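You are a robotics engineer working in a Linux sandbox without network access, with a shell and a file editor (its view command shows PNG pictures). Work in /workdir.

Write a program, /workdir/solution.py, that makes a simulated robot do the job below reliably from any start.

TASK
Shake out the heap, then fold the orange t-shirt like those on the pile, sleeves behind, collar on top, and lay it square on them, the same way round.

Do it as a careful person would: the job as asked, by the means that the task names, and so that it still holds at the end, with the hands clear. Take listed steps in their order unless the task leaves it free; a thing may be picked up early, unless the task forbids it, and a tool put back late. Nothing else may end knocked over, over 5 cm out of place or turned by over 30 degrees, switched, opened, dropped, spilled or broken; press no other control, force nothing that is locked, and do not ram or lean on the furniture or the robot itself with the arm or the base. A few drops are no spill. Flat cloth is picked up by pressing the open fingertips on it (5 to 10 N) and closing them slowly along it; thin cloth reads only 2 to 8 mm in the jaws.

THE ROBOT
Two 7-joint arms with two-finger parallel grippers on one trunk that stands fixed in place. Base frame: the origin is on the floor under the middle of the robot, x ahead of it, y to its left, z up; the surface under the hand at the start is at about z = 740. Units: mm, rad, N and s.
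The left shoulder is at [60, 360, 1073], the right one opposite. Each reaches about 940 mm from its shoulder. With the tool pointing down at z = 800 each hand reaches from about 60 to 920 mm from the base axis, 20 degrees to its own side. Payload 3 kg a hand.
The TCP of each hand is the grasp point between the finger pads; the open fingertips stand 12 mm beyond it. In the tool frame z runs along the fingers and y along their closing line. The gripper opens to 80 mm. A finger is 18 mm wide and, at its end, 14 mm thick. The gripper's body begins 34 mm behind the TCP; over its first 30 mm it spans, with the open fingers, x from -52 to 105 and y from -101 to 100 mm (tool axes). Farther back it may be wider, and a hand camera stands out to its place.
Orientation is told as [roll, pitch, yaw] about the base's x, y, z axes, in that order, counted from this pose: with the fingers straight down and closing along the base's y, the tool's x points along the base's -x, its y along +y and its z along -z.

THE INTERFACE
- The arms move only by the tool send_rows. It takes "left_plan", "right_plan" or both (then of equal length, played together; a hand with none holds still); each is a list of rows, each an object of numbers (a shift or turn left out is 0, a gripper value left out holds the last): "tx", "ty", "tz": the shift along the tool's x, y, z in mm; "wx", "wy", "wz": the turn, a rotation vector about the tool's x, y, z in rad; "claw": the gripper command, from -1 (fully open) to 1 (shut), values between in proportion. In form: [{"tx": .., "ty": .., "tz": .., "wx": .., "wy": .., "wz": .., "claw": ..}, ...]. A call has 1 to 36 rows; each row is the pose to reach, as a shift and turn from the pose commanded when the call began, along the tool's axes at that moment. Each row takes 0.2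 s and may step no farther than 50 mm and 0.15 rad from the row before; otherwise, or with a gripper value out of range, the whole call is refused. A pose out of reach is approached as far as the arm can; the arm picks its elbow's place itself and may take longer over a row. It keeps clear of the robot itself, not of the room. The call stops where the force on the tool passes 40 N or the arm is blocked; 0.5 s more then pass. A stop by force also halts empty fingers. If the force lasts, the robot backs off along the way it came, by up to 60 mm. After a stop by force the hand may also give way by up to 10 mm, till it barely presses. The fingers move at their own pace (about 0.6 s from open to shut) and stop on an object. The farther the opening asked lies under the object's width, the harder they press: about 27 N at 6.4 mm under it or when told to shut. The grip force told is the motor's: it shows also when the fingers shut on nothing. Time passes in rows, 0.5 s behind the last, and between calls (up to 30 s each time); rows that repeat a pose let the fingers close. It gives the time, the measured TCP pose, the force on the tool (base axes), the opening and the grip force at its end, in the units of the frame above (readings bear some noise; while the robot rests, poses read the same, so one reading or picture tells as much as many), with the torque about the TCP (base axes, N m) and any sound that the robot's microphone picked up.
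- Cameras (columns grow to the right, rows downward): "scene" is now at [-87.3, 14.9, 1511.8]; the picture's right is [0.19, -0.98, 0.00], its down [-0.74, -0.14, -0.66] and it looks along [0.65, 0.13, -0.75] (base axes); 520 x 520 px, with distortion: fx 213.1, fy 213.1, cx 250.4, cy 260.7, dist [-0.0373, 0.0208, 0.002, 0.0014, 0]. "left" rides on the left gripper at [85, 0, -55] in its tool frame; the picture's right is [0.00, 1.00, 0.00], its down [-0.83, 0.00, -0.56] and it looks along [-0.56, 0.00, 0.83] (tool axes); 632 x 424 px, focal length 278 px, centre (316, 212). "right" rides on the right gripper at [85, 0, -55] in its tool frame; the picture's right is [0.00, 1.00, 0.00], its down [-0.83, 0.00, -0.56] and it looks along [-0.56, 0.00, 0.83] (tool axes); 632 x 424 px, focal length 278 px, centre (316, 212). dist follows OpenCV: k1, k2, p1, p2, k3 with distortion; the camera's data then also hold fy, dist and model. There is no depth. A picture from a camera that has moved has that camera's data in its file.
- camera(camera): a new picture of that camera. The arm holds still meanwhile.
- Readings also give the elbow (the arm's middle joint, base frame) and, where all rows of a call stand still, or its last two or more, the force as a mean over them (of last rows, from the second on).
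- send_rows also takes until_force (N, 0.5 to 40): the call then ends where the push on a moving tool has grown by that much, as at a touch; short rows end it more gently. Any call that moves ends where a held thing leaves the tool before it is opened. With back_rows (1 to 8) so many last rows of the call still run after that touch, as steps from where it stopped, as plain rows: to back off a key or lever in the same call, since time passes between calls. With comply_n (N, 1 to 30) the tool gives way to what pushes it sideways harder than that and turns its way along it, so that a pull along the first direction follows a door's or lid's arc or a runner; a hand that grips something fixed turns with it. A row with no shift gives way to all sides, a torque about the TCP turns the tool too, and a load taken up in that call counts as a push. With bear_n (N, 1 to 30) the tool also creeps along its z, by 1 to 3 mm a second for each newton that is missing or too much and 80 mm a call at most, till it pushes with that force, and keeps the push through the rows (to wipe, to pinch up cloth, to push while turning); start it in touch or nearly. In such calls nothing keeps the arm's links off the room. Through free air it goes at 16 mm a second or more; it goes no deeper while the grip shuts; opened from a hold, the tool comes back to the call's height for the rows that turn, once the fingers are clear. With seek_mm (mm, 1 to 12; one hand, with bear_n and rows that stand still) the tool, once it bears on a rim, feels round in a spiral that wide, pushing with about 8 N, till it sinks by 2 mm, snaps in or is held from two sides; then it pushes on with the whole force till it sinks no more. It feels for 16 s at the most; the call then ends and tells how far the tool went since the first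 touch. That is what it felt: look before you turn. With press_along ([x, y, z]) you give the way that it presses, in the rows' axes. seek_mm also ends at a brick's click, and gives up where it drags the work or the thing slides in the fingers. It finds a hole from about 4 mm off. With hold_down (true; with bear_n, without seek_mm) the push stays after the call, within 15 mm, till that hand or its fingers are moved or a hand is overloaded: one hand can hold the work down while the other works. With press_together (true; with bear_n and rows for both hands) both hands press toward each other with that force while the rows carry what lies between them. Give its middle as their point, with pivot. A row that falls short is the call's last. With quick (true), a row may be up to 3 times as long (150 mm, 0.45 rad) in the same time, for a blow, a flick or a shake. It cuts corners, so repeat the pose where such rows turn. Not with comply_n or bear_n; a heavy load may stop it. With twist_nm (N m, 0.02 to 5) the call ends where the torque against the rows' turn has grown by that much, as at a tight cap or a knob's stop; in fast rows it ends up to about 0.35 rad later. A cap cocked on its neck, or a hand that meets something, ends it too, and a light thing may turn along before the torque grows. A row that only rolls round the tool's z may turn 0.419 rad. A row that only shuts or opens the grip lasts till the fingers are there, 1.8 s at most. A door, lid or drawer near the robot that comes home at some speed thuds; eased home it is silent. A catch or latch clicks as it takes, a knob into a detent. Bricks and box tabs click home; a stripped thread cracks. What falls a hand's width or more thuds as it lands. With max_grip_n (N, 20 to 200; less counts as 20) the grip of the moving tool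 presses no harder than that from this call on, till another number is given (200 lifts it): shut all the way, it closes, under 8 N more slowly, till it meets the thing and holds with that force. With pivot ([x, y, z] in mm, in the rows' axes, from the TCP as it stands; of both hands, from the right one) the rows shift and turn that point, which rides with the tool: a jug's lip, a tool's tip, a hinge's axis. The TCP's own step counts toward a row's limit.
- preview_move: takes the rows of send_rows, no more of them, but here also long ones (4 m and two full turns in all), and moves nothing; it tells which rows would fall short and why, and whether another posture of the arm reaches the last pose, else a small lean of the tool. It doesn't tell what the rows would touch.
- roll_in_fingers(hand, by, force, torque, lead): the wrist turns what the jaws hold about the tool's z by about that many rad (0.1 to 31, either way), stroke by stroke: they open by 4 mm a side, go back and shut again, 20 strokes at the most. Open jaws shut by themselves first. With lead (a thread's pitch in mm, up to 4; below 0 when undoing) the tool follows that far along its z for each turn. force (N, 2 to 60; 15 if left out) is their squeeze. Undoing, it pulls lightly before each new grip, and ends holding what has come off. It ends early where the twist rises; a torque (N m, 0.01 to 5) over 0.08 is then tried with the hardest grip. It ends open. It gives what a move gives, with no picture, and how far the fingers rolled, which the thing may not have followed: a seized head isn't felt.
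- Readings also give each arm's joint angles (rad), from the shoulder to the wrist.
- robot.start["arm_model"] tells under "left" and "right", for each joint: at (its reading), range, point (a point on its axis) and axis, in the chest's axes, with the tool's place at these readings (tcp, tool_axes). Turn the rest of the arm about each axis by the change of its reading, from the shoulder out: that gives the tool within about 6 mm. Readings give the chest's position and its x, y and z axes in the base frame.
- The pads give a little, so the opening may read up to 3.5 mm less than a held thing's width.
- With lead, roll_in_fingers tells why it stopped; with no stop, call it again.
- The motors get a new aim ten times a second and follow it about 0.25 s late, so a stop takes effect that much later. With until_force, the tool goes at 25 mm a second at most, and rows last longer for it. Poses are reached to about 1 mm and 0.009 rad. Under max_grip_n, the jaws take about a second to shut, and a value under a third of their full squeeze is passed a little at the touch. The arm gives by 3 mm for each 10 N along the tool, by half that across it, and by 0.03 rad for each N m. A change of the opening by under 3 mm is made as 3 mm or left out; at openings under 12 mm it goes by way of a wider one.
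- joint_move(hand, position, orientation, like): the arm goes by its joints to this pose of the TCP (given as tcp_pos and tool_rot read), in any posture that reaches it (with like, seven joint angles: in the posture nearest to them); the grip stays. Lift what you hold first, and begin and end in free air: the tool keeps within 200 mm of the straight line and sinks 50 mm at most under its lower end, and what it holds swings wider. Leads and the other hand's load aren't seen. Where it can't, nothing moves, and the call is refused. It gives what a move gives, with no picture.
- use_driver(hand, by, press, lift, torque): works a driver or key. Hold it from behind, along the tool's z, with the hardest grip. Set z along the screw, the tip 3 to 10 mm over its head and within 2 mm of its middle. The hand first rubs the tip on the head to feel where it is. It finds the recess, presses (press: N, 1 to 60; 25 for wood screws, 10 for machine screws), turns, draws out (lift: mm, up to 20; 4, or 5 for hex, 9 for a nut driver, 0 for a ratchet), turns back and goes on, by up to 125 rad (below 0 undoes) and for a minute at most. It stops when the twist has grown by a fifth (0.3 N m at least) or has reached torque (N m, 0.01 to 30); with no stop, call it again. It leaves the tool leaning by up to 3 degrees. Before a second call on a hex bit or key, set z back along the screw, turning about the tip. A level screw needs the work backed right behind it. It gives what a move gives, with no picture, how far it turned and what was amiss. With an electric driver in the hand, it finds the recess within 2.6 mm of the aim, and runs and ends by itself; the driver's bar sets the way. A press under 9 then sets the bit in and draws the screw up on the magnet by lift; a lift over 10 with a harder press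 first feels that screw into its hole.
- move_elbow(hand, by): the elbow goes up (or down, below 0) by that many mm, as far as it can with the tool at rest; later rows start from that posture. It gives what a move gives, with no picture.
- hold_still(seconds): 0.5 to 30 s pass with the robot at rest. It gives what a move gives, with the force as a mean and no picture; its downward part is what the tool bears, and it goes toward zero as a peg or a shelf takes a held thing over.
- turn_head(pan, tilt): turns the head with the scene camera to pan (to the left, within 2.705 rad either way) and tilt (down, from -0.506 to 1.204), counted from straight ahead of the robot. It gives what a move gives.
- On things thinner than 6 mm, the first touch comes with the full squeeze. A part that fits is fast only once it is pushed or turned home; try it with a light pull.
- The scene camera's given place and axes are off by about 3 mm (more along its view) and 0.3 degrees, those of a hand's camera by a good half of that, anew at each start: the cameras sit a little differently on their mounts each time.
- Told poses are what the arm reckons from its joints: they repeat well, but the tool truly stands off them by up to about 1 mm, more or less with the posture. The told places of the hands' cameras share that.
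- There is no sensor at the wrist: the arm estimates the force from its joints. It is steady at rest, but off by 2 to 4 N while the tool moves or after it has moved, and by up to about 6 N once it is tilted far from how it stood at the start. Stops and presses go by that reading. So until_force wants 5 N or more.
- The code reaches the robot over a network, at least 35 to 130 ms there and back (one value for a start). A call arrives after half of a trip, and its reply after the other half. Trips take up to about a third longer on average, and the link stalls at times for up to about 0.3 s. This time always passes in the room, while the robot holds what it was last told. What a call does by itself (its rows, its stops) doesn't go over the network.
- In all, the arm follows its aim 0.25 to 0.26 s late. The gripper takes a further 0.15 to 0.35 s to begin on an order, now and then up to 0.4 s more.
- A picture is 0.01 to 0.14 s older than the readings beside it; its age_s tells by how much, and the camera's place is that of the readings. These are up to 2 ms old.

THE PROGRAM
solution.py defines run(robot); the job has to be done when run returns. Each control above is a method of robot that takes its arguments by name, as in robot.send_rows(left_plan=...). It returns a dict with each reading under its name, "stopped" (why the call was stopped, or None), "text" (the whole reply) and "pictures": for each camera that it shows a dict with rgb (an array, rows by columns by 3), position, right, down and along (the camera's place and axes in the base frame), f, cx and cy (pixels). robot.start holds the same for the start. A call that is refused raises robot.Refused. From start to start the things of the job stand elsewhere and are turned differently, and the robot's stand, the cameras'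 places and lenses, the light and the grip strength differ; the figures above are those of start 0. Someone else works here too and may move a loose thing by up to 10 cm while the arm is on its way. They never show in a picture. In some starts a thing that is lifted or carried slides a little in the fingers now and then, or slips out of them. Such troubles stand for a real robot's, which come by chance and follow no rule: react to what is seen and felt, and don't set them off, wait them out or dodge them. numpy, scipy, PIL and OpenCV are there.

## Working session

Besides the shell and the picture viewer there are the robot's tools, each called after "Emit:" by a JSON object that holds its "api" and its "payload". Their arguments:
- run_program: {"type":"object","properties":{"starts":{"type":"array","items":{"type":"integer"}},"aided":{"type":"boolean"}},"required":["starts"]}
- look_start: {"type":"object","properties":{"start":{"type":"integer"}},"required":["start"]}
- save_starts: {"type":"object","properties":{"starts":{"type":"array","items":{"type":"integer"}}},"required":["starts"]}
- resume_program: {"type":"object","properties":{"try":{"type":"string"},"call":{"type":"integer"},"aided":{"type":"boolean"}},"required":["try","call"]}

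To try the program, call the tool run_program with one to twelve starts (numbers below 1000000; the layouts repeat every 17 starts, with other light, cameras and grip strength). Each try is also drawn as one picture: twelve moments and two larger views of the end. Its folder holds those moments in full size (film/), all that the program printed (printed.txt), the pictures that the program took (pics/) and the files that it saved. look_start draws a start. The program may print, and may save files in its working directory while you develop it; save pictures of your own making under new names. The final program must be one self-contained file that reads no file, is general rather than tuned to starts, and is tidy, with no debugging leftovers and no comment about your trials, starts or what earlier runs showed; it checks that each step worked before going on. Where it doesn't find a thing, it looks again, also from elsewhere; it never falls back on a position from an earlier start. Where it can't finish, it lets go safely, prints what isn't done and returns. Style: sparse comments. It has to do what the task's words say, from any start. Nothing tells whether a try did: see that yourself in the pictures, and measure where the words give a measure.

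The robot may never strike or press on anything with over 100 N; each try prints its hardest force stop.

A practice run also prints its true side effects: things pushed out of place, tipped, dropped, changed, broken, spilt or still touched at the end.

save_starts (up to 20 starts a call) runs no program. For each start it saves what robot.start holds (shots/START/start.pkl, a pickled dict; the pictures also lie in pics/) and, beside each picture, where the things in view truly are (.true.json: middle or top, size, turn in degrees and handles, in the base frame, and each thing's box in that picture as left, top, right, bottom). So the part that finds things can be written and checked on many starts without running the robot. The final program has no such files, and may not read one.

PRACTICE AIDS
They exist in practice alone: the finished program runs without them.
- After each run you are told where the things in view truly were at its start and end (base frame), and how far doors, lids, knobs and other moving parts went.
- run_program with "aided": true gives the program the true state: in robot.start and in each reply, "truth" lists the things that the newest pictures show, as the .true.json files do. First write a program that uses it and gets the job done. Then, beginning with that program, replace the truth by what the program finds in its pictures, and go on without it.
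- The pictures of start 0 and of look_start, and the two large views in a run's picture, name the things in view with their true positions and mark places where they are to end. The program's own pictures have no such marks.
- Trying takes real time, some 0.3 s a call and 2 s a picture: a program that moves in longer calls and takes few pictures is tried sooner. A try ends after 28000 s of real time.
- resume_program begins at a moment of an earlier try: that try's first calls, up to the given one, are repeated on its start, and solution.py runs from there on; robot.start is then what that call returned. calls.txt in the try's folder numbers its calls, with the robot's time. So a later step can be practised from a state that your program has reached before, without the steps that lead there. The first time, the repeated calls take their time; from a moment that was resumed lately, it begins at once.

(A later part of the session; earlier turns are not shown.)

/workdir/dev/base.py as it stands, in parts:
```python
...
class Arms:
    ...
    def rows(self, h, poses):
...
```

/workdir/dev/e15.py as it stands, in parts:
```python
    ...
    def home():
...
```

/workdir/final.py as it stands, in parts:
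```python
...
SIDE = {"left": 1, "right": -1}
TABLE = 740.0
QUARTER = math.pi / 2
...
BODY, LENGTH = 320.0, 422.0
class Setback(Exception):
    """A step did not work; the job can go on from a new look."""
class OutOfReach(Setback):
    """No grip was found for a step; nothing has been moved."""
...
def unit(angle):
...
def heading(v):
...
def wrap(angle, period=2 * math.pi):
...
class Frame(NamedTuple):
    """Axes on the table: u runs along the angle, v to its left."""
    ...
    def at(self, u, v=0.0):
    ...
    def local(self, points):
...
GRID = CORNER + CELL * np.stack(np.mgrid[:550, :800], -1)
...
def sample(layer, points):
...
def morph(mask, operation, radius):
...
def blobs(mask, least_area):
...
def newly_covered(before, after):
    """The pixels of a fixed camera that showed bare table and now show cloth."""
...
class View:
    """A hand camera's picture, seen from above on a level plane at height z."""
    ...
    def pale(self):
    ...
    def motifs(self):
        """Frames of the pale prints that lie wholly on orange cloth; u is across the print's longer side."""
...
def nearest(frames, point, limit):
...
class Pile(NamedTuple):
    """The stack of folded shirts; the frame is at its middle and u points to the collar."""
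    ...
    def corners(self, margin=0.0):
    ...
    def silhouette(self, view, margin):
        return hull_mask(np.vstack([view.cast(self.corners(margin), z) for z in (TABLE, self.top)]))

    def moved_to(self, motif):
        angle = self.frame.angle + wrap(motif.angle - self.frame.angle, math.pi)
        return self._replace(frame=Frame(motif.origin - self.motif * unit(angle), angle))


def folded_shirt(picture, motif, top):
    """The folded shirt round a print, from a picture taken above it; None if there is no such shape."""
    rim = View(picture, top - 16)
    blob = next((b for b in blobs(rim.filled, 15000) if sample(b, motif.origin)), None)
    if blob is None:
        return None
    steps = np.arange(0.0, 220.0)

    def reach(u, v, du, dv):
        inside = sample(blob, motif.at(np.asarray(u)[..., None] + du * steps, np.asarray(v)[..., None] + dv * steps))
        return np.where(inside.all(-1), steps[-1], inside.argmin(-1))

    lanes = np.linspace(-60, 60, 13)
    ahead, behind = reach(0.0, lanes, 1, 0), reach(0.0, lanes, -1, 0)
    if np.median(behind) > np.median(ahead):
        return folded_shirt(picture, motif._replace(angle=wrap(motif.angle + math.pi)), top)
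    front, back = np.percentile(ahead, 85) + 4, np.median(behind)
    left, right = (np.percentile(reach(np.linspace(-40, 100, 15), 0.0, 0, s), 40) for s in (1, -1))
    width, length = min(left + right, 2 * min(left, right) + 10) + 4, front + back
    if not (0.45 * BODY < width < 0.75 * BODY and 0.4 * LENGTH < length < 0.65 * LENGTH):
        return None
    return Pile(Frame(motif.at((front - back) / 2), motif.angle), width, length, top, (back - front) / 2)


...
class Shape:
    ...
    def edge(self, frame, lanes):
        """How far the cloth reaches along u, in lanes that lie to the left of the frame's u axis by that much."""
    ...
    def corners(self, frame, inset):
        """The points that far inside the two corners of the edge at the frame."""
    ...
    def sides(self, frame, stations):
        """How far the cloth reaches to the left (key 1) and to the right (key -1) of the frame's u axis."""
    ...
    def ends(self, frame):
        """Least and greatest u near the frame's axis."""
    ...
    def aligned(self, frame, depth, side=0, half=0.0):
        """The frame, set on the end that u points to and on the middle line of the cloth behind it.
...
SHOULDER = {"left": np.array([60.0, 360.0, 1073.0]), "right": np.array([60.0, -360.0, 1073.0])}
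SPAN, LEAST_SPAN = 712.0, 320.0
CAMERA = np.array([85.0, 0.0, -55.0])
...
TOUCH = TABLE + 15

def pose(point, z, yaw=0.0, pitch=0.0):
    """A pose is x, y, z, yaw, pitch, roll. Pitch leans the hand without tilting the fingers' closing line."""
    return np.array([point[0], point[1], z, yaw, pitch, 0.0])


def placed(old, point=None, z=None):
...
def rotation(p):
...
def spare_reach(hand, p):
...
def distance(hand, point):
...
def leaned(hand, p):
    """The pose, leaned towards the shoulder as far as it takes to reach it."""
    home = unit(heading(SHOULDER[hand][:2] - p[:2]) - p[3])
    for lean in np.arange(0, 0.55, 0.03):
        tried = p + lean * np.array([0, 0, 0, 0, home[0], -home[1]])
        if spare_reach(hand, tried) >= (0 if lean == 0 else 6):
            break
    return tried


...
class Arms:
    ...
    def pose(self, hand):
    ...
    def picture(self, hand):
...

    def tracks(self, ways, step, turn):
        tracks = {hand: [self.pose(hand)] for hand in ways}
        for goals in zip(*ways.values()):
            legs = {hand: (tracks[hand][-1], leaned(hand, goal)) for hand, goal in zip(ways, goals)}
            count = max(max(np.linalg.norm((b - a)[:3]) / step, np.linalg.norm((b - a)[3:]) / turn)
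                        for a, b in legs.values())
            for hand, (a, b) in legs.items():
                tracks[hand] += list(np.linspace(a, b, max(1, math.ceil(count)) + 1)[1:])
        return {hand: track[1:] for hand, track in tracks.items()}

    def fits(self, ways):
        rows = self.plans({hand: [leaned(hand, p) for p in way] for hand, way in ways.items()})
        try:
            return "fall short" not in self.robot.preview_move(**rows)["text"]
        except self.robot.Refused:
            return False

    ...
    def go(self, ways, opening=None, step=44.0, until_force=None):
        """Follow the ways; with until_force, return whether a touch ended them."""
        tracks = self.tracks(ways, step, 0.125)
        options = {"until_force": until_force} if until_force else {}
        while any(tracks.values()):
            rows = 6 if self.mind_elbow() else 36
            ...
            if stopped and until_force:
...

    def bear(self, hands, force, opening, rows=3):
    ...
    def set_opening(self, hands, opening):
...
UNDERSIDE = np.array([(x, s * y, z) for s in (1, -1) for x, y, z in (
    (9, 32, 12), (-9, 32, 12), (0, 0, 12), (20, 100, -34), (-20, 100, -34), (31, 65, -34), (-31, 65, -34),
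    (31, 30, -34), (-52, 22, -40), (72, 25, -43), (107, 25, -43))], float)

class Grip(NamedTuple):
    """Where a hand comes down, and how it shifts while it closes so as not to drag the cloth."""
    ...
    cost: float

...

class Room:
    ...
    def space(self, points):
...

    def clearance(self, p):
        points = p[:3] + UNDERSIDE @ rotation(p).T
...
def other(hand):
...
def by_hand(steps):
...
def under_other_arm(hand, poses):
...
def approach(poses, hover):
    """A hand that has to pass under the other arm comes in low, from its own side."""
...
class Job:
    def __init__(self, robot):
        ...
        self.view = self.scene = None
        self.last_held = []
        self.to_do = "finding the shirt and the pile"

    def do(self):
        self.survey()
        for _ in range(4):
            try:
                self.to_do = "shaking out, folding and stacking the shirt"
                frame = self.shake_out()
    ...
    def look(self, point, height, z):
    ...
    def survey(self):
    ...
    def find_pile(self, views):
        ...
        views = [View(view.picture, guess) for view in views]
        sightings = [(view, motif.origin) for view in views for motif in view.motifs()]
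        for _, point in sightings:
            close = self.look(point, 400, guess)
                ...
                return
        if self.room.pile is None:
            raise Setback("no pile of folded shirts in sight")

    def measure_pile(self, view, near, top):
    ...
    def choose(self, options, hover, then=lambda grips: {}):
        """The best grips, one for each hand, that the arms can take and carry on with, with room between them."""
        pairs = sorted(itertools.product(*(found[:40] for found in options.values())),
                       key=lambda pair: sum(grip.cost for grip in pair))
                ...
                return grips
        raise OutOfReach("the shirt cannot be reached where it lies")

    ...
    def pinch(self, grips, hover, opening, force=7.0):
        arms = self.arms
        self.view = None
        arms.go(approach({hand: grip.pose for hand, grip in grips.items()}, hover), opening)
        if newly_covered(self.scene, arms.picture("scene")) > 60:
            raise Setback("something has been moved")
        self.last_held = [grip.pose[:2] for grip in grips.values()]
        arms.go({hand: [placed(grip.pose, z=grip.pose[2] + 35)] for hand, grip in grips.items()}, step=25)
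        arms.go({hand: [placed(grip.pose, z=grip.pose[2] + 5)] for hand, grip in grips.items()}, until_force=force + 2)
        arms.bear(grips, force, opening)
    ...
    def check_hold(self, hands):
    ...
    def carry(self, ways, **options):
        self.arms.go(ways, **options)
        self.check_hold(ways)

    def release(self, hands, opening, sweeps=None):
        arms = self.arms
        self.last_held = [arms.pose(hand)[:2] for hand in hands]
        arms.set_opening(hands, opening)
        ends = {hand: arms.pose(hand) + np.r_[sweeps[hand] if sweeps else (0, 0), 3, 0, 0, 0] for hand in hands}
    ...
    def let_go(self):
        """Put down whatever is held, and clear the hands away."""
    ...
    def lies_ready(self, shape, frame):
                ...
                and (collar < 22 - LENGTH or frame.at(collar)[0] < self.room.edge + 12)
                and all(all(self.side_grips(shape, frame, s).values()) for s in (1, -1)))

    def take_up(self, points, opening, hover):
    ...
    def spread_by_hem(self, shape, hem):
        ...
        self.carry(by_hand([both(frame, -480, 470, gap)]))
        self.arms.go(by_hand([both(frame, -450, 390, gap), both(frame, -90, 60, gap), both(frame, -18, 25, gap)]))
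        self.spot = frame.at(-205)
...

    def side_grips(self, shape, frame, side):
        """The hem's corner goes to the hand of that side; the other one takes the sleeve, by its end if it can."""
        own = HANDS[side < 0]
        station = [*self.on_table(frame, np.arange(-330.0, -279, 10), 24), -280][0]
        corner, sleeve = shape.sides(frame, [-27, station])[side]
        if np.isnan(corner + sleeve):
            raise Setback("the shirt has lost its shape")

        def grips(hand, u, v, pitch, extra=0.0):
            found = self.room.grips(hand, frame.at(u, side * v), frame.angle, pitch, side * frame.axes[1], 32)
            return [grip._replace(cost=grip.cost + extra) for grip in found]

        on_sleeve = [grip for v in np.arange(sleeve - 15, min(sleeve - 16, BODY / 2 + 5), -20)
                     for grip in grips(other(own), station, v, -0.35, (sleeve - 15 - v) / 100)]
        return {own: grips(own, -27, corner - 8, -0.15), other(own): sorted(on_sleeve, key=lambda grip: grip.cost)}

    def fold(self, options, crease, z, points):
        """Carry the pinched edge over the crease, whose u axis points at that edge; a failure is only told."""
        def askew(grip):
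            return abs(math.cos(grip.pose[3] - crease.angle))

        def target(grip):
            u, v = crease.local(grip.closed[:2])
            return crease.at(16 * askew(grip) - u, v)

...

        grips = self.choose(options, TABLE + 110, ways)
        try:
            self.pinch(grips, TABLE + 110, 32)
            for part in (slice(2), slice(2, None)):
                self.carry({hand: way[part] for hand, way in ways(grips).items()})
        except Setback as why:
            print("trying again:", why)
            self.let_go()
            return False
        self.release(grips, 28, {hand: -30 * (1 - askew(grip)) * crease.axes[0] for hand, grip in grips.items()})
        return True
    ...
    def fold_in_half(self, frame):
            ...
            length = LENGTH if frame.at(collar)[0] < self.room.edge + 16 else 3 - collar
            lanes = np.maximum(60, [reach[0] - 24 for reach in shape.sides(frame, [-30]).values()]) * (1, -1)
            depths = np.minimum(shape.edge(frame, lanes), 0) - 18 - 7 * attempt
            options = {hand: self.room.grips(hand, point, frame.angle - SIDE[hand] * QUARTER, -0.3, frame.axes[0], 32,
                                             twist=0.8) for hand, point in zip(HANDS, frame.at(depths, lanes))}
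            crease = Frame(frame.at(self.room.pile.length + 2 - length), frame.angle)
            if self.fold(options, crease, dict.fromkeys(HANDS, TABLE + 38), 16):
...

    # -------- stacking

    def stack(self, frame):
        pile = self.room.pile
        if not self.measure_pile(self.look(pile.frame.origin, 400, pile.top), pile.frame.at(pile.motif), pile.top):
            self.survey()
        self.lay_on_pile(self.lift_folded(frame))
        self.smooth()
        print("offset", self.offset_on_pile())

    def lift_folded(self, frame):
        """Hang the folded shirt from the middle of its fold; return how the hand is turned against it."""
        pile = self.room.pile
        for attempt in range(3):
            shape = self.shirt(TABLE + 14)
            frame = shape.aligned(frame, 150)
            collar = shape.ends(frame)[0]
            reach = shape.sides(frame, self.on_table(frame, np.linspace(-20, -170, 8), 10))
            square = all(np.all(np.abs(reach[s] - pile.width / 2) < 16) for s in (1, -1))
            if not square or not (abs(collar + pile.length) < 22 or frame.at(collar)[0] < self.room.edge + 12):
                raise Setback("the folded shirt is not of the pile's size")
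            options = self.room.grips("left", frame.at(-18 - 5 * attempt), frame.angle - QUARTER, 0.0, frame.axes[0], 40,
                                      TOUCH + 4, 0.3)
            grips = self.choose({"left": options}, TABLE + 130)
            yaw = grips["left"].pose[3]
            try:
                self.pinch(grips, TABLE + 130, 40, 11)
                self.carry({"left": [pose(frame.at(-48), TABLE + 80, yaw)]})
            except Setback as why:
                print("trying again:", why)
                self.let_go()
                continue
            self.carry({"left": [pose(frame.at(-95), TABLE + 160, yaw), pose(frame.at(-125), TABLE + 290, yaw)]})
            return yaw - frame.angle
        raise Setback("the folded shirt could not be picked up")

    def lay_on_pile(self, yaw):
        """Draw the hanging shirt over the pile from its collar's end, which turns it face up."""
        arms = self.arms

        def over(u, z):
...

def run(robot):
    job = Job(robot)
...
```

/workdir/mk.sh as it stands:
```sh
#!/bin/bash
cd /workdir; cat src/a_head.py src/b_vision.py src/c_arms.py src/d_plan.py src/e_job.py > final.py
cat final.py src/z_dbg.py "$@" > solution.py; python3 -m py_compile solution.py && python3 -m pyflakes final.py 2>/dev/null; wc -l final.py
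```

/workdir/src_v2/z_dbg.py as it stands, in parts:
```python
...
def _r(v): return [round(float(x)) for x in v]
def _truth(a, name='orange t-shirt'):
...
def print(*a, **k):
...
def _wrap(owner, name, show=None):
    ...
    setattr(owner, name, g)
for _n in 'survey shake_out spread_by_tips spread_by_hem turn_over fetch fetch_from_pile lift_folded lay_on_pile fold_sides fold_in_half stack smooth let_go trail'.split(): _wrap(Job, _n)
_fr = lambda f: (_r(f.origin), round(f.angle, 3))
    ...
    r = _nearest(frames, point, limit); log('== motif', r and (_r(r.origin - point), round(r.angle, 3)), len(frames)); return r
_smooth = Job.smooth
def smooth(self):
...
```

View /workdir/v/n.png

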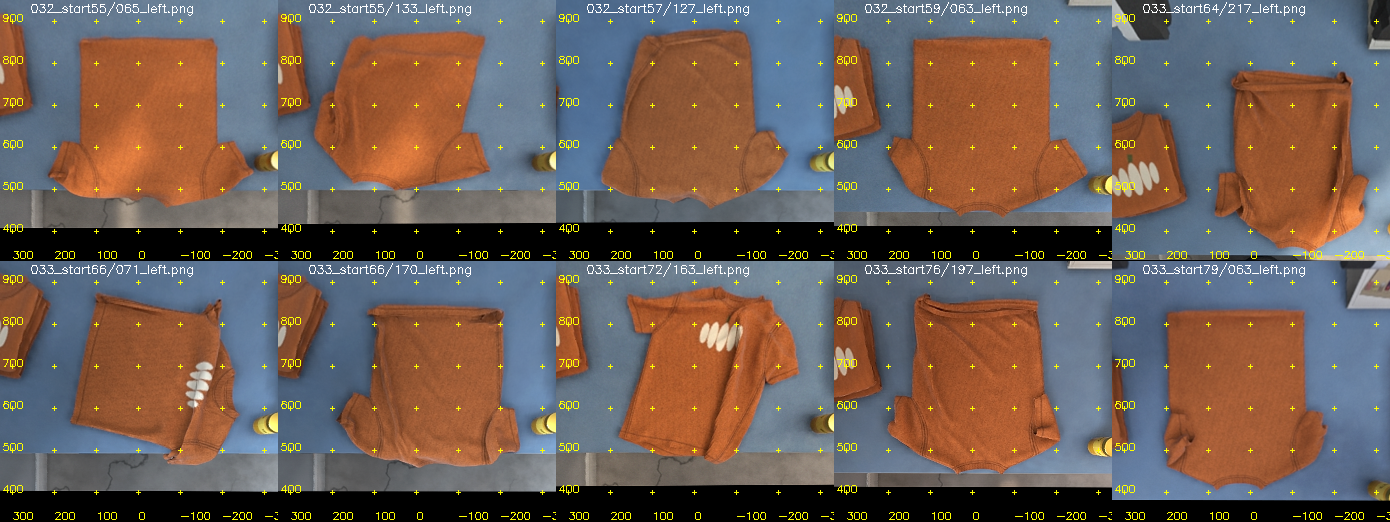

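```bash
cd /workdir; cp -r src src_v3; python3 - <<'EOF'
import re
def sub(f,a,b):
    s=open(f).read(); assert s.count(a)==1,(f,a,s.count(a)); open(f,'w').write(s.replace(a,b))
def between(f,a,b,new):
    s=open(f).read(); i=s.index(a); j=s.index(b,i) if b else len(s); open(f,'w').write(s[:i]+new+s[j:])
A='src/c_arms.py'
sub(A,"SPAN, LEAST_SPAN = 712.0, 320.0","SPAN, LEAST_SPAN = 718.0, 320.0")
sub(A,'''def pose(point, z, yaw=0.0, pitch=0.0):
    """A pose is x, y, z, yaw, pitch, roll. Pitch leans the hand without tilting the fingers' closing line."""
    return np.array([point[0], point[1], z, yaw, pitch, 0.0])''','''def pose(point, z, yaw=0.0, pitch=0.0, roll=0.0):
    """A pose is x, y, z, yaw, pitch, roll. Pitch leans the hand without tilting the fingers' closing line."""
    return np.array([point[0], point[1], z, yaw, pitch, roll])''')
sub(A,'''    for lean in np.arange(0, 0.55, 0.03):
        tried = p + lean * np.array([0, 0, 0, 0, home[0], -home[1]])
        if spare_reach(hand, tried) >= (0 if lean == 0 else 6):
            break
    return tried
''','''    for lean in np.arange(0, 0.55, 0.02):
        tried = p + lean * np.array([0, 0, 0, 0, home[0], -home[1]])
        if spare_reach(hand, tried) >= (0 if lean == 0 else 6):
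            break
    return tried


def stretch(legs, step):
    """Poses from start to goal for each hand, equally many, and near enough to each other to be rows."""
    count = max(1, *(math.ceil(np.linalg.norm((b - a)[:3]) / step) for a, b in legs.values()))
    while True:
        tracks = {hand: [a] + [leaned(hand, p) for p in np.linspace(a, b, count + 1)[1:]] for hand, (a, b) in legs.items()}
        turn = max(np.linalg.norm(np.diff(track, axis=0)[:, 3:], axis=1).max() for track in tracks.values())
        if turn < 0.128 or count > 100:
            return {hand: track[1:] for hand, track in tracks.items()}
        count = max(count + 1, int(count * turn / 0.14))
''')
between(A,"    def tracks(self, ways, step, turn):","    def fits(",'''    def tracks(self, ways, step):
        tracks = {hand: [self.pose(hand)] for hand in ways}
        for goals in zip(*ways.values()):
            legs = {hand: (tracks[hand][-1], leaned(hand, goal)) for hand, goal in zip(ways, goals)}
            for hand, poses in stretch(legs, step).items():
                tracks[hand] += poses
        return {hand: track[1:] for hand, track in tracks.items()}

''')
sub(A,"self.tracks(ways, step, 0.125)","self.tracks(ways, step)")

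D='src/d_plan.py'
sub(D,'''class Grip(NamedTuple):''','''def underside(p):
    return p[:3] + UNDERSIDE @ rotation(p).T


def apart(poses):
    """Whether there is room between the hands."""
    if len(poses) < 2:
        return True
    line = unit(heading(poses["left"] - poses["right"]))
    return (underside(poses["left"])[:, :2] @ line).min() > (underside(poses["right"])[:, :2] @ line).max() + 12


def lattice(us, vs):
    return np.stack(np.meshgrid(us, vs), -1).reshape(-1, 2).astype(float)


class Grip(NamedTuple):''')
between(D,"    def clearance(self, p):",None,'''    def clearance(self, p, shifts=np.zeros(2)):
        """The room round a hand at the pose, or at the pose shifted to many places."""
        points, heights = underside(p)[:, :2] + shifts[..., None, :], underside(p)[:, 2]
        pile = np.maximum(sample(self.from_pile, points), 3 * (heights - self.pile.top))
        table = 3 * (heights[UNDERSIDE[:, 2] < 0].min() - TABLE)
        return np.minimum(np.minimum(sample(self.from_things, points), pile).min(-1), table)

    def grips(self, hand, point, yaw, pitch=0.0, outward=(0.0, 0.0), opening=0.0, z=TOUCH, twist=1.6):
        """The ways to pinch at a point that are in reach and clear of everything, nearest to the wish first."""
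        if point[0] < self.edge + 15 or distance(hand, point) < LEAST_SPAN:
            return []
        found = []
        turns = np.linspace(-twist, twist, 2 * math.ceil(twist / 0.27) + 1)
        for turn, lean in itertools.product(turns, (0, -0.15, -0.3, -0.42, 0.15, 0.3, 0.42)):
            p = pose(point, z, yaw + turn, lean)
            spare, clearance = spare_reach(hand, p), self.clearance(p)
            if -3.0 < SIDE[hand] * p[3] < 1.9 and spare >= 0 and clearance >= 9:
                closing = unit(p[3] + QUARTER)
                cost = (1.6 * abs(turn) / twist + 2.5 * abs(lean - pitch)
                        + 0.06 * max(0, 20 - clearance) + 0.02 * max(0, 25 - spare))
                found.append(Grip(p, -(opening / 2 - 1) * (closing @ outward) * closing, cost))
        return sorted(found, key=lambda grip: grip.cost)

    def layout(self):
        """Where to lay the shirt, hem far and collar near, with room for the hands; the frame is at the hem."""
        cloth = np.vstack([lattice(range(-420, 11, 43), range(-160, 161, 40)),
                           lattice((-360, -325, -290), (-230, -195, 195, 230))])
        near = max(self.edge, 310)
        hems = lattice(np.arange(near + LENGTH - 90, near + LENGTH + 140, 5), np.arange(-200, 330, 5))
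        best = []
        for angle in (0.0, 0.1, -0.1):
            axes = Frame(np.zeros(2), angle)

            def room(u, v, pitch):
                on_table = (hems + axes.at(u, v))[:, 0] > self.edge + 30
                return np.where(on_table, self.clearance(pose(axes.at(u, v), TOUCH, angle, pitch), hems), -40)

            gaps = [self.space(hems[:, None] + axes.at(*cloth.T)).min(1)]
            for side, pitch in SLEEVE_PITCH.items():
                gaps.append(room(-27, side * 155, -0.15))
                gaps.append(np.max([room(u, side * 185, pitch) - 20 * cost for u, cost in SLEEVE_STATIONS.items()], 0))
            reach = np.max([np.linalg.norm(hems + axes.at(u, SIDE[hand] * v) - SHOULDER[hand][:2], axis=1)
                            for hand in HANDS for u, v in ((-18, 65), (-325, -200))], 0)
            overhang = np.maximum(0, near + 20 - (hems[:, 0] - LENGTH) + 150 * abs(angle))
            score = (np.minimum(np.min(gaps, 0), 26) - 0.15 * overhang - 0.1 * np.maximum(0, reach - 750)
                     - 0.4 * np.maximum(0, reach - 805) - 3 * np.maximum(0, reach - 830)
                     - 50 * abs(angle) - 0.02 * np.abs(hems[:, 1]))
            best.append((score.max(), Frame(hems[score.argmax()], angle)))
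        return max(best, key=lambda option: option[0])[1]

    def landing(self):
        """A frame for the middle of the folded shirt: in both hands' reach, and as nearly abreast of the pile as can be."""
        pile = self.pile
        offsets = lattice(range(-200, 201, 10), range(-560, -289, 10))
        places, axes = pile.frame.at(*offsets.T), Frame(np.zeros(2), np.clip(pile.frame.angle, -0.3, 0.15))
        taken = places[:, None] + axes.at(*np.vstack([lattice((-115, -40, 40, 115), (-95, 0, 95)),
                                                      lattice((-92,), (-170, 170))]).T)
        gap = np.minimum(self.space(taken).min(1), taken[:, :-2, 0].min(1) - max(self.edge, 310))
        reach = np.max([np.linalg.norm(places + axes.at(102, SIDE[hand] * 63) - SHOULDER[hand][:2], axis=1)
                        for hand in HANDS], 0)
        cost = (np.abs(offsets[:, 0]) * np.exp((offsets[:, 1] + 290) / 250) - 0.05 * offsets[:, 1]
                + 3 * np.maximum(0, 25 - gap) + 0.2 * np.maximum(0, reach - 800) + 3 * np.maximum(0, reach - 850))
        return Frame(places[cost.argmin()], axes.angle)
''')
sub(D,'''

def underside(p):''','''
# For folding the left (1) and the right (-1) side: how the hand on the sleeve leans to pass under the other arm.
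SLEEVE_PITCH = {1: -0.15, -1: -0.3}
# Where along the shirt a sleeve may be pinched, counted from the hem, and at what cost.
SLEEVE_STATIONS = {-325: 0.0, -345: 0.2, -305: 0.2, -288: 0.8}


def underside(p):''')

E='src/e_job.py'
sub(E,"        self.last_held = []\n        self.to_do","        self.last_held, self.failed = [], []\n        self.to_do")
sub(E,"        for _ in range(4):\n            try:\n                self.to_do = \"shak","        for _ in range(6):\n            try:\n                self.to_do = \"shak")
sub(E,'''        sightings = [(view, motif.origin) for view in views for motif in view.motifs()]
''','''        known = self.room.pile
        sightings = [(view, motif.origin) for view in views for motif in view.motifs()
                     if known is None or np.linalg.norm(motif.origin - known.frame.origin) < 190]
''')
sub(E,"        if self.room.pile is None:\n","        if known is None:\n")
between(E,"        pairs = sorted(itertools.product(*(found[:40]","        raise OutOfReach(\"the shirt cannot",'''        def cost(pair):
            return sum(grip.cost + sum(np.all(np.abs(grip.pose - old) < (25, 25, 25, 0.3, 0.1, 0.1)) for old in self.failed)
                       for grip in pair)

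        pairs = sorted(itertools.product(*(found[:40] for found in options.values())), key=cost)
        for pair in pairs[:16] + pairs[16:400:7]:
            grips = dict(zip(options, pair))
            poses, later = {hand: grip.pose for hand, grip in grips.items()}, then(grips)
            ways = {hand: [placed(p, z=p[2] + 15 * under_other_arm(hand, poses))
                           for p in way + [poses[hand]] + later.get(hand, [])]
                    for hand, way in approach(poses, hover).items()}
            if apart(poses) and self.arms.fits(ways):
                return grips
''')
sub(E,'''        self.view = None
        arms.go(approach({hand: grip.pose for hand, grip in grips.items()}, hover), opening)
        if newly_covered(self.scene, arms.picture("scene")) > 60:
            raise Setback("something has been moved")
        self.last_held = [grip.pose[:2] for grip in grips.values()]
''','''        self.view = None
        self.last_held = [grip.pose[:2] for grip in grips.values()]
        self.failed += [grip.pose for grip in grips.values()]
        arms.go(approach({hand: grip.pose for hand, grip in grips.items()}, hover), opening)
        if newly_covered(self.scene, arms.picture("scene")) > 60:
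            raise Setback("something has been moved")
''')
sub(E,"        self.arms.go(ways, **options)\n        self.check_hold(ways)","        self.arms.go(ways, opening=0, **options)\n        self.check_hold(ways)")
sub(E,"        self.last_held = [arms.pose(hand)[:2] for hand in hands]\n","        self.last_held, self.failed = [arms.pose(hand)[:2] for hand in hands], []\n")
sub(E,"both(frame, -90, 60, gap), both(frame, -18, 25, gap)]))","both(frame, -94, 60, gap), both(frame, -22, 25, gap)]))")
sub(E,'''                and all(all(self.side_grips(shape, frame, s).values()) for s in (1, -1)))''','''                and all(all(self.side_grips(shape, frame, s).values()) for s in (1, -1))
                and all(self.hem_grips(frame, (-18, -18), (66, -66)).values()))''')
between(E,"    def side_grips(","    def fold(self",'''    def side_grips(self, shape, frame, side):
        """The hem's corner goes to the hand of that side, and the sleeve to the other one."""
        def grips(hand, u, v, pitch, twist):
            point = frame.at(u, side * v)
            on_table = np.isfinite(v) and point[0] > self.room.edge + 24
            return self.room.grips(hand, point, frame.angle, pitch, side * frame.axes[1], 32, twist=twist) if on_table else []

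        own = HANDS[side < 0]
        on_sleeve = []
        for (u, cost), tip in zip(SLEEVE_STATIONS.items(), shape.sides(frame, list(SLEEVE_STATIONS))[side]):
            for shift, more in ((0, 0.0), (15, 0.1), (-12, 0.3)):
                v = np.minimum(tip - 10, tip / 2 + 70 + shift)
                on_sleeve += [grip._replace(cost=grip.cost + cost + more)
                              for grip in grips(other(own), u, v, SLEEVE_PITCH[side], 0.54)]
        cheapest = {}
        for grip in sorted(on_sleeve, key=lambda grip: grip.cost):
            cheapest.setdefault(tuple(grip.pose[3:]), grip)
        return {own: grips(own, -27, shape.sides(frame, [-27])[side][0] - 8, -0.15, 0.8), other(own): list(cheapest.values())}

    def hem_grips(self, frame, depths, lanes):
        return {hand: self.room.grips(hand, point, frame.angle - SIDE[hand] * QUARTER, -0.3, frame.axes[0], 32, twist=0.4)
                for hand, point in zip(HANDS, frame.at(np.array(depths), np.array(lanes)))}

''')
sub(E,'''            lanes = np.maximum(60, [reach[0] - 24 for reach in shape.sides(frame, [-30]).values()]) * (1, -1)
            depths = np.minimum(shape.edge(frame, lanes), 0) - 18 - 7 * attempt
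            options = {hand: self.room.grips(hand, point, frame.angle - SIDE[hand] * QUARTER, -0.3, frame.axes[0], 32,
                                             twist=0.8) for hand, point in zip(HANDS, frame.at(depths, lanes))}
''','''            lanes = np.fmax(64, [reach[0] - 24 for reach in shape.sides(frame, [-30]).values()]) * (1, -1)
            options = self.hem_grips(frame, np.fmin(shape.edge(frame, lanes), 0) - 18 - 7 * attempt, lanes)
''')
between(E,"    # -------- stacking","def run(robot)",'''    # -------- stacking

    def stack(self, frame):
        """Turn the folded shirt face up beside the pile and draw it onto the pile; draw it off again if it lies askew."""
        frame = self.turn_face_up(frame)
        aim, balance = np.zeros(2), 105.0
        for limit in (16, 18, 22, 22):
            self.check_pile()
            pile = self.room.pile
            shirt = self.folded(frame)
            motif, area = self.print_on(self.view.picture, shirt.frame.origin, TABLE + 26)
            if abs(shirt.frame.local(motif.origin)[1]) > 18 or abs(wrap(motif.angle - shirt.frame.angle, math.pi)) > 0.2:
                raise Setback("the front is not in the middle of the folded shirt")
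            if not self.draw(shirt, 1, balance, Frame(pile.frame.at(*aim), pile.frame.angle), pile.top):
                continue
            self.press()
            lies, overhang = self.on_pile(shirt, motif, area)
            offset, skew = pile.frame.local(lies.frame.origin), lies.frame.angle - pile.frame.angle
            if max(overhang - 4, np.abs(pile.frame.local(lies.corners()) - pile.frame.local(pile.corners())).max()) < limit:
                return
            aim, balance = aim - 0.7 * offset, balance - 80 * skew
            landing = self.room.landing()
            if not self.draw(lies, -1, balance, landing, TABLE):
                break
            frame = Frame(landing.origin, landing.angle + math.pi)
        raise Setback("the shirt does not lie square on the pile")

    def check_pile(self):
        pile = self.room.pile
        if not self.measure_pile(self.look(pile.frame.origin, 400, pile.top), pile.frame.at(pile.motif), pile.top):
            self.survey()

    def folded(self, frame):
        """The folded shirt on the table, given roughly the frame at its fold."""
        pile = self.room.pile
        shape = self.shirt(TABLE + 14)
        frame = shape.aligned(frame, 150)
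        length = -shape.ends(frame)[0]
        if frame.at(-length)[0] < self.room.edge + 12:
            length = pile.length
        reach = np.array([*shape.sides(frame, self.on_table(frame, np.linspace(-20, -170, 8), 10)).values()])
        if not (np.all(np.abs(reach - pile.width / 2) < 17) and abs(length - pile.length) < 22):
            raise Setback("the folded shirt is not of the pile's size")
        middle = Frame(frame.at(-length / 2), wrap(frame.angle + math.pi))
        return Pile(middle, 2 * float(np.median(reach)), length, TABLE, 0.0)

    def print_on(self, picture, near, z):
        view = View(picture, z)
        motif = nearest(view.motifs(), near, 90)
        if motif is None:
            raise Setback("the front of the folded shirt does not show")
        return motif, (view.pale() & view.filled & (np.linalg.norm(GRID - motif.origin, axis=-1) < 85)).sum()

    def turn_face_up(self, frame):
        """Hang the folded shirt from both ends of its fold and lay it down the other way; return the frame at the fold."""
        def both(place, u, z):
            return {hand: pose(place.at(u, SIDE[hand] * 63), TABLE + z, place.angle - SIDE[hand] * QUARTER, -0.15)
                    for hand in HANDS}

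        for attempt in range(3):
            shirt = self.folded(frame)
            frame = Frame(shirt.frame.at(-shirt.length / 2), wrap(shirt.frame.angle + math.pi))
            grips = self.choose({hand: self.room.grips(hand, p[:2], p[3], p[4], frame.axes[0], 40, TOUCH + 4, 0.25)
                                 for hand, p in both(frame, -18 - 5 * attempt, 0).items()}, TABLE + 110)
            if self.succeeds(lambda: (self.pinch(grips, TABLE + 110, 40, 10), self.carry(by_hand([both(frame, -48, 70)])))):
                break
        else:
            raise Setback("the folded shirt could not be picked up")
        landing = self.room.landing()
        self.carry(by_hand([both(frame, -95, 160), both(frame, -125, 262)]))
        self.carry(by_hand([both(landing, 102, 262)]))
        self.carry(by_hand([both(landing, u, z) for u, z in ((95, 208), (35, 153), (-45, 78), (-92, 26))]), step=30)
        self.spot = landing.origin
        self.release(HANDS, 36)
        return Frame(landing.origin, landing.angle + math.pi)

    def draw(self, shirt, side, balance, target, level):
        """Draw the shirt by one side edge, pinched that far from the fold, to a target at that level.

        It trails and never hangs free, which would open it. The hand ends leaned back, clear of the wall.
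        """
        u, high = balance - shirt.length / 2, max(shirt.top, level) + 73
        point = shirt.frame.at(u, side * (shirt.width / 2 - 18))
        options = self.room.grips("left", point, shirt.frame.angle, 0.0, side * shirt.frame.axes[1], 40, shirt.top + 21, 0.25)
        grips = self.choose({"left": options}, shirt.top + 110)
        steer = -0.45 * (target.local(point)[0] - u) * math.exp((150 - abs(target.local(point)[1])) / 300)
        end = pose(target.at(u, side * (shirt.width / 2 - 53)), level + 80, target.angle, roll=0.6 * side)
        end[1] -= max(0.0, underside(end)[:, 1].max() - self.room.wall)
        way = [pose(target.at(u + steer, side * -160), high, target.angle), pose(target.at(u, side * -30), high, target.angle), end]

        def pull():
            self.pinch(grips, shirt.top + 110, 40, 11)
            self.carry({"left": [placed(grips["left"].closed, z=shirt.top + 70)]})
            self.carry({"left": way}, step=20)

        if not self.succeeds(pull):
            return False
        self.arms.set_opening(["left"], 45)
        self.arms.go({"left": [placed(end, z=end[2] + 60), pose(target.at(u, -30), end[2] + 90, target.angle)]})
        self.spot, self.failed = target.origin, []
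        return True

    def press(self):
        """Flatten the shirt on the pile with the open fingertips."""
        arms, pile = self.arms, self.room.pile
        yaw = min(pile.frame.angle + QUARTER, 1.75)
        for u, v in ((-48, -58), (-48, 0), (-48, 58), (35, 58), (35, 0), (35, -58)):
            here, there = arms.pose("left"), pose(pile.frame.at(u, v), pile.top + 70, yaw)
            arms.go({"left": [placed(here, z=max(here[2], there[2])), there, placed(there, z=pile.top + 34)]}, opening=80)
            arms.bear(["left"], 15, 80, 7)
        arms.go({"left": [placed(arms.pose("left"), z=pile.top + 180)]})

    def on_pile(self, shirt, motif, area):
        """Where the shirt lies on the pile, told by its print, and how far any cloth stands out over the pile's edges."""
        pile = self.room.pile
        view = self.look(pile.frame.origin, 400, pile.top + 10)
        self.scene = self.arms.picture("scene")
        seen, seen_area = self.print_on(view.picture, pile.frame.origin, pile.top + 24)
        blob = next((blob for blob in blobs(morph(view.filled, cv2.MORPH_OPEN, 4), 15000) if sample(blob, seen.origin)), None)
        if blob is None or seen_area < 0.8 * area:
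            raise Setback("the shirt is crumpled")
        angle = shirt.frame.angle + wrap(seen.angle - motif.angle, math.pi)
        origin = Frame(seen.origin, angle).at(*-shirt.frame.local(motif.origin))
        overhang = (np.abs(pile.frame.local(GRID[blob])) - (pile.length / 2, pile.width / 2)).max()
        return shirt._replace(frame=Frame(origin, angle), top=pile.top), overhang


''')
sub(E,'''    def release(self, hands, opening, sweeps=None):''','''    def succeeds(self, step):
        """Do the step; if it fails, let go."""
        try:
            step()
        except Setback as why:
            print("trying again:", why)
            self.let_go()
            return False
        return True

    def release(self, hands, opening, sweeps=None):''')
sub(E,'''        grips = self.choose(options, TABLE + 110, ways)
        try:
            self.pinch(grips, TABLE + 110, 32)
            for part in (slice(2), slice(2, None)):
                self.carry({hand: way[part] for hand, way in ways(grips).items()})
        except Setback as why:
            print("trying again:", why)
            self.let_go()
            return False
''','''        def carry_over():
            self.pinch(grips, TABLE + 110, 32)
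            for part in (slice(2), slice(2, None)):
                self.carry({hand: way[part] for hand, way in ways(grips).items()})

        grips = self.choose(options, TABLE + 110, ways)
        if not self.succeeds(carry_over):
            return False
''')
V='src/b_vision.py'
between(V,"    def moved_to(self, motif):","def folded_shirt",'\n')
s=open(V).read().replace("for z in (TABLE, self.top)]))\n\n\n","for z in (TABLE, self.top)]))\n\n\n"); open(V,'w').write(s)
Z='src/z_dbg.py'
sub(Z,"lift_folded lay_on_pile fold_sides fold_in_half stack smooth let_go trail","turn_face_up draw press fold_sides fold_in_half stack let_go trail")
between(Z,"_smooth = Job.smooth",None,'''_wrap(Room, 'landing', lambda r, s: (_fr(r), _r(s.pile.frame.local(r.origin))))
_wrap(Job, 'folded', lambda r, *a: (_fr(r.frame), _r(r[1:3])))
_wrap(Job, 'print_on', lambda r, *a: (_fr(r[0]), int(r[1])))
_wrap(Job, 'on_pile', lambda r, s, *a: ('offset', _r(s.room.pile.frame.local(r[0].frame.origin)), 'skew', round(r[0].frame.angle - s.room.pile.frame.angle, 3), 'overhang', round(r[1]), 'pile', [_r(t['middle']) for t in _truth(s.arms, 'folded orange t-shirt')]))
''')
EOF
./mk.sh; grep -n -A4 "def silhouette" final.py; cat dev/off.py; grep -m1 -o '"name": "folded[^}]*' shots/100/pics/*scene.true.json; ls shots | tr '\n' ' '
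```

```text
1241 final.py
200:    def silhouette(self, view, margin):
201-        return hull_mask(np.vstack([view.cast(self.corners(margin), z) for z in (TABLE, self.top)]))
202-
203-
204-def folded_shirt(picture, motif, top):
import sys, glob, json, time; sys.path.insert(0,'/workdir/dev')
from tv import load, sheet, top
exec(open('/workdir/final.py').read())
class Mock:
    class Refused(Exception): pass
    def __init__(s):
        s.p={'left':pose((618,311),1067),'right':pose((611,-130),1027)}; s.w={h:80.0 for h in HANDS}; s.start=s.state(); s.n=0
    def state(s):
        d={'stopped':None,'text':'','clock':0}
        for h in HANDS:
            d[h+'_tcp_pos']=list(s.p[h][:3]); d[h+'_tool_rot']=list(s.p[h][:2:-1]); d[h+'_width']=s.w[h]; d[h+'_joint angles']=[0,0,0.2,2,0,1,0]; d[h+'_elbow']=[0,350,0]
        return d
    def send_rows(s,**k):
        s.n+=1
        for h in HANDS:
            rows=k.get(h+'_plan')
            if not rows: continue
            assert 1<=len(rows)<=36; json.dumps(rows)
            A=np.array([[0]*6]+[[r[q] for q in ('tx','ty','tz','wx','wy','wz')] for r in rows]); f=3 if k.get('quick') else 1
            R=Rotation.from_rotvec(A[:,3:])
            assert np.linalg.norm(np.diff(A[:,:3],axis=0),axis=1).max()<=50*f and (R[:-1].inv()*R[1:]).magnitude().max()<=0.15*f
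            ax=rotation(s.p[h]); e=Rotation.from_matrix(ax@R[-1].as_matrix()@DOWN).as_euler('xyz')
            s.p[h]=np.r_[s.p[h][:3]+ax@A[-1,:3],e[::-1]]
            if spare_reach(h,s.p[h])<-3: print('   beyond reach',h,s.p[h].round(2))
            if 'claw' in rows[-1]: assert -1<=rows[-1]['claw']<=1; s.w[h]=max(4,40*(1-rows[-1]['claw']))
        return s.state()
    def joint_move(s,**k): json.dumps(k); return s.state()
    def preview_move(s,**k): return s.state()
    def camera(s,camera): return {**s.state(),'pictures':{camera:s.pics[camera]}}
def job_for(run,first=0):
    fs=sorted(glob.glob(f'/workdir/runs/{run}/pics/*_left.png'))[1+first:]
    m=Mock(); job=Job(m); it=iter(fs)
    job.look=lambda p,h,z: View(load(next(it)),z)
    job.survey(); m.pics={'scene':load(sorted(glob.glob(f'/workdir/runs/{run}/pics/*_scene.png'))[0])}
    return job,m,list(it)
"name": "folded orange t-shirt", "centre": [804.0, 327.0, 771.0], "size": [189.0, 229.0, 21.0], "yaw": -107.0, "tilt": 0, "foot_top_z": [761.0, 782.0], "box": [218, 243, 266, 275]
"name": "folded orange t-shirt", "centre": [799.0, 320.0, 750.0], "size": [189.0, 229.0, 21.0], "yaw": -109.0, "tilt": 0, "foot_top_z": [738.0, 762.0], "box": [218, 257, 267, 280]
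0 1 10 100 101 102 103 104 105 106 107 108 109 11 110 111 112 113 114 115 116 117 118 119 12 120 121 122 123 124 125 126 127 128 129 13 130 131 132 133 134 135 136 137 138 139 14 15 16 2 3 4 5 6 7 8 9 
```

```bash
cd /workdir; ls; cat mk.sh; wc -l src/*.py; cat src/z_dbg.py
```

```text
__pycache__
dev
final.py
mk.sh
pics
runs
shots
solution.py
src
src_v1
src_v2
src_v3
start0
v
#!/bin/bash
cd /workdir; cat src/a_head.py src/b_vision.py src/c_arms.py src/d_plan.py src/e_job.py > final.py
cat final.py src/z_dbg.py "$@" > solution.py; python3 -m py_compile solution.py && python3 -m pyflakes final.py 2>/dev/null; wc -l final.py
   60 src/a_head.py
  247 src/b_vision.py
  155 src/c_arms.py
  137 src/d_plan.py
  642 src/e_job.py
   71 src/z_dbg.py
 1312 total


# ==== DEV ====
import time, pickle
T0 = time.time()
def _r(v): return [round(float(x)) for x in v]
def _truth(a, name='orange t-shirt'):
    tr = a.now.get('truth')
    if isinstance(tr, dict): tr = tr.get('things')
    return [t for t in tr or [] if t['name'] == name]
LOG = open('log.txt', 'w')
def log(*a):
    print(*a, file=LOG, flush=True)
_print = print
def print(*a, **k):
    _print(*a, **k); k.get('file') or log('PRINT', *a)
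N = [0]
_call = Arms.call
LIMIT = [420]
class Enough(BaseException): pass
_run = run
def run(robot):
    try: main(robot)
    except Enough: print('dev: time is up')
main = _run
def call(self, control, **kw):
    if self.now['clock'] - self.robot.start['clock'] > LIMIT[0]: raise Enough
    r = _call(self, control, **kw); N[0] += 1; n = self.now
    if control == 'camera':
        t = _truth(self)
        log(N[0], 'camera', kw['camera'], *(('own', [_r(c) for c in t[0]['own_corners']], 'neck', _r(t[0]['neck']), 'open', t[0]['lies_open'], 'top', t[0]['top_z']) if t else ()))
    else:
        log(N[0], control, {k: v for k, v in kw.items() if 'plan' not in k and k not in ('like','position','orientation')} or '', f"t={n['clock']} real={time.time()-T0:.0f}",
            *(f"{h[0]}:{_r(n[h+'_tcp_pos'])} y{n[h+'_tool_rot'][2]:.2f} p{n[h+'_tool_rot'][1]:.2f} w{n[h+'_width']} g{n[h+'_grip_force']:.0f} Fz{n[h+'_ft_force'][2]:.0f} Ey{n[h+'_elbow'][1]:.0f} q{n[h+'_joint angles'][2]:.1f}" for h in HANDS),
            r['stopped'] or '', *[t for t in r['text'].split('\n') if 'short' in t or 'heard' in t or 'ound' in t[:20]])
    return r
Arms.call = call
_fits = Arms.fits
def fits(self, ways):
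    rows = self.plans({hand: [leaned(hand, p) for p in way] for hand, way in ways.items()})
    t = self.robot.preview_move(**rows)['text']
    log('   preview', {h[0]: np.round(w[2][3:5], 2).tolist() for h, w in ways.items()}, t[:200].replace('\n', ' | '))
    return 'fall short' not in t
Arms.fits = fits
def _wrap(owner, name, show=None):
    f = getattr(owner, name)
    def g(*a, **k):
        if show is None: log('>>', name)
        r = f(*a, **k)
        if show: log('==', name, show(r, *a, **k))
        return r
    setattr(owner, name, g)
for _n in 'survey shake_out spread_by_tips spread_by_hem turn_over fetch fetch_from_pile turn_face_up draw press fold_sides fold_in_half stack let_go trail'.split(): _wrap(Job, _n)
_fr = lambda f: (_r(f.origin), round(f.angle, 3))
_wrap(Room, 'layout', lambda r, s: (_fr(r), 'edge', s.edge, 'wall', s.wall))
_wrap(Job, 'measure_pile', lambda r, *a: r and (_fr(r.frame), _r(r[1:])))
_wrap(Job, 'lies_ready', lambda r, *a: r)
_wrap(Shape, 'hems', lambda r, *a: (len(r), [_fr(h) for h in r[:3]]))
_wrap(Shape, 'aligned', lambda r, s, *a, **k: (_fr(r), 'ends', _r(s.ends(r)), {q: np.nan_to_num(v).round().astype(int).tolist() for q, v in s.sides(r, np.linspace(-25, -405, 20)).items()}))
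_wrap(Job, 'choose', lambda r, s, *a: {h: (_r(g.pose[:2]), np.round(g.pose[3:5], 2).tolist(), round(float(s.room.clearance(g.pose)))) for h, g in r.items()})
_nc = newly_covered
def newly_covered(a, b):
    r = _nc(a, b); log('== newly_covered', r); return r

_nearest = nearest
def nearest(frames, point, limit):
    r = _nearest(frames, point, limit); log('== motif', r and (_r(r.origin - point), round(r.angle, 3)), len(frames)); return r
_wrap(Room, 'landing', lambda r, s: (_fr(r), _r(s.pile.frame.local(r.origin))))
_wrap(Job, 'folded', lambda r, *a: (_fr(r.frame), _r(r[1:3])))
_wrap(Job, 'print_on', lambda r, *a: (_fr(r[0]), int(r[1])))
_wrap(Job, 'on_pile', lambda r, s, *a: ('offset', _r(s.room.pile.frame.local(r[0].frame.origin)), 'skew', round(r[0].frame.angle - s.room.pile.frame.angle, 3), 'overhang', round(r[1]), 'pile', [_r(t['middle']) for t in _truth(s.arms, 'folded orange t-shirt')]))
```

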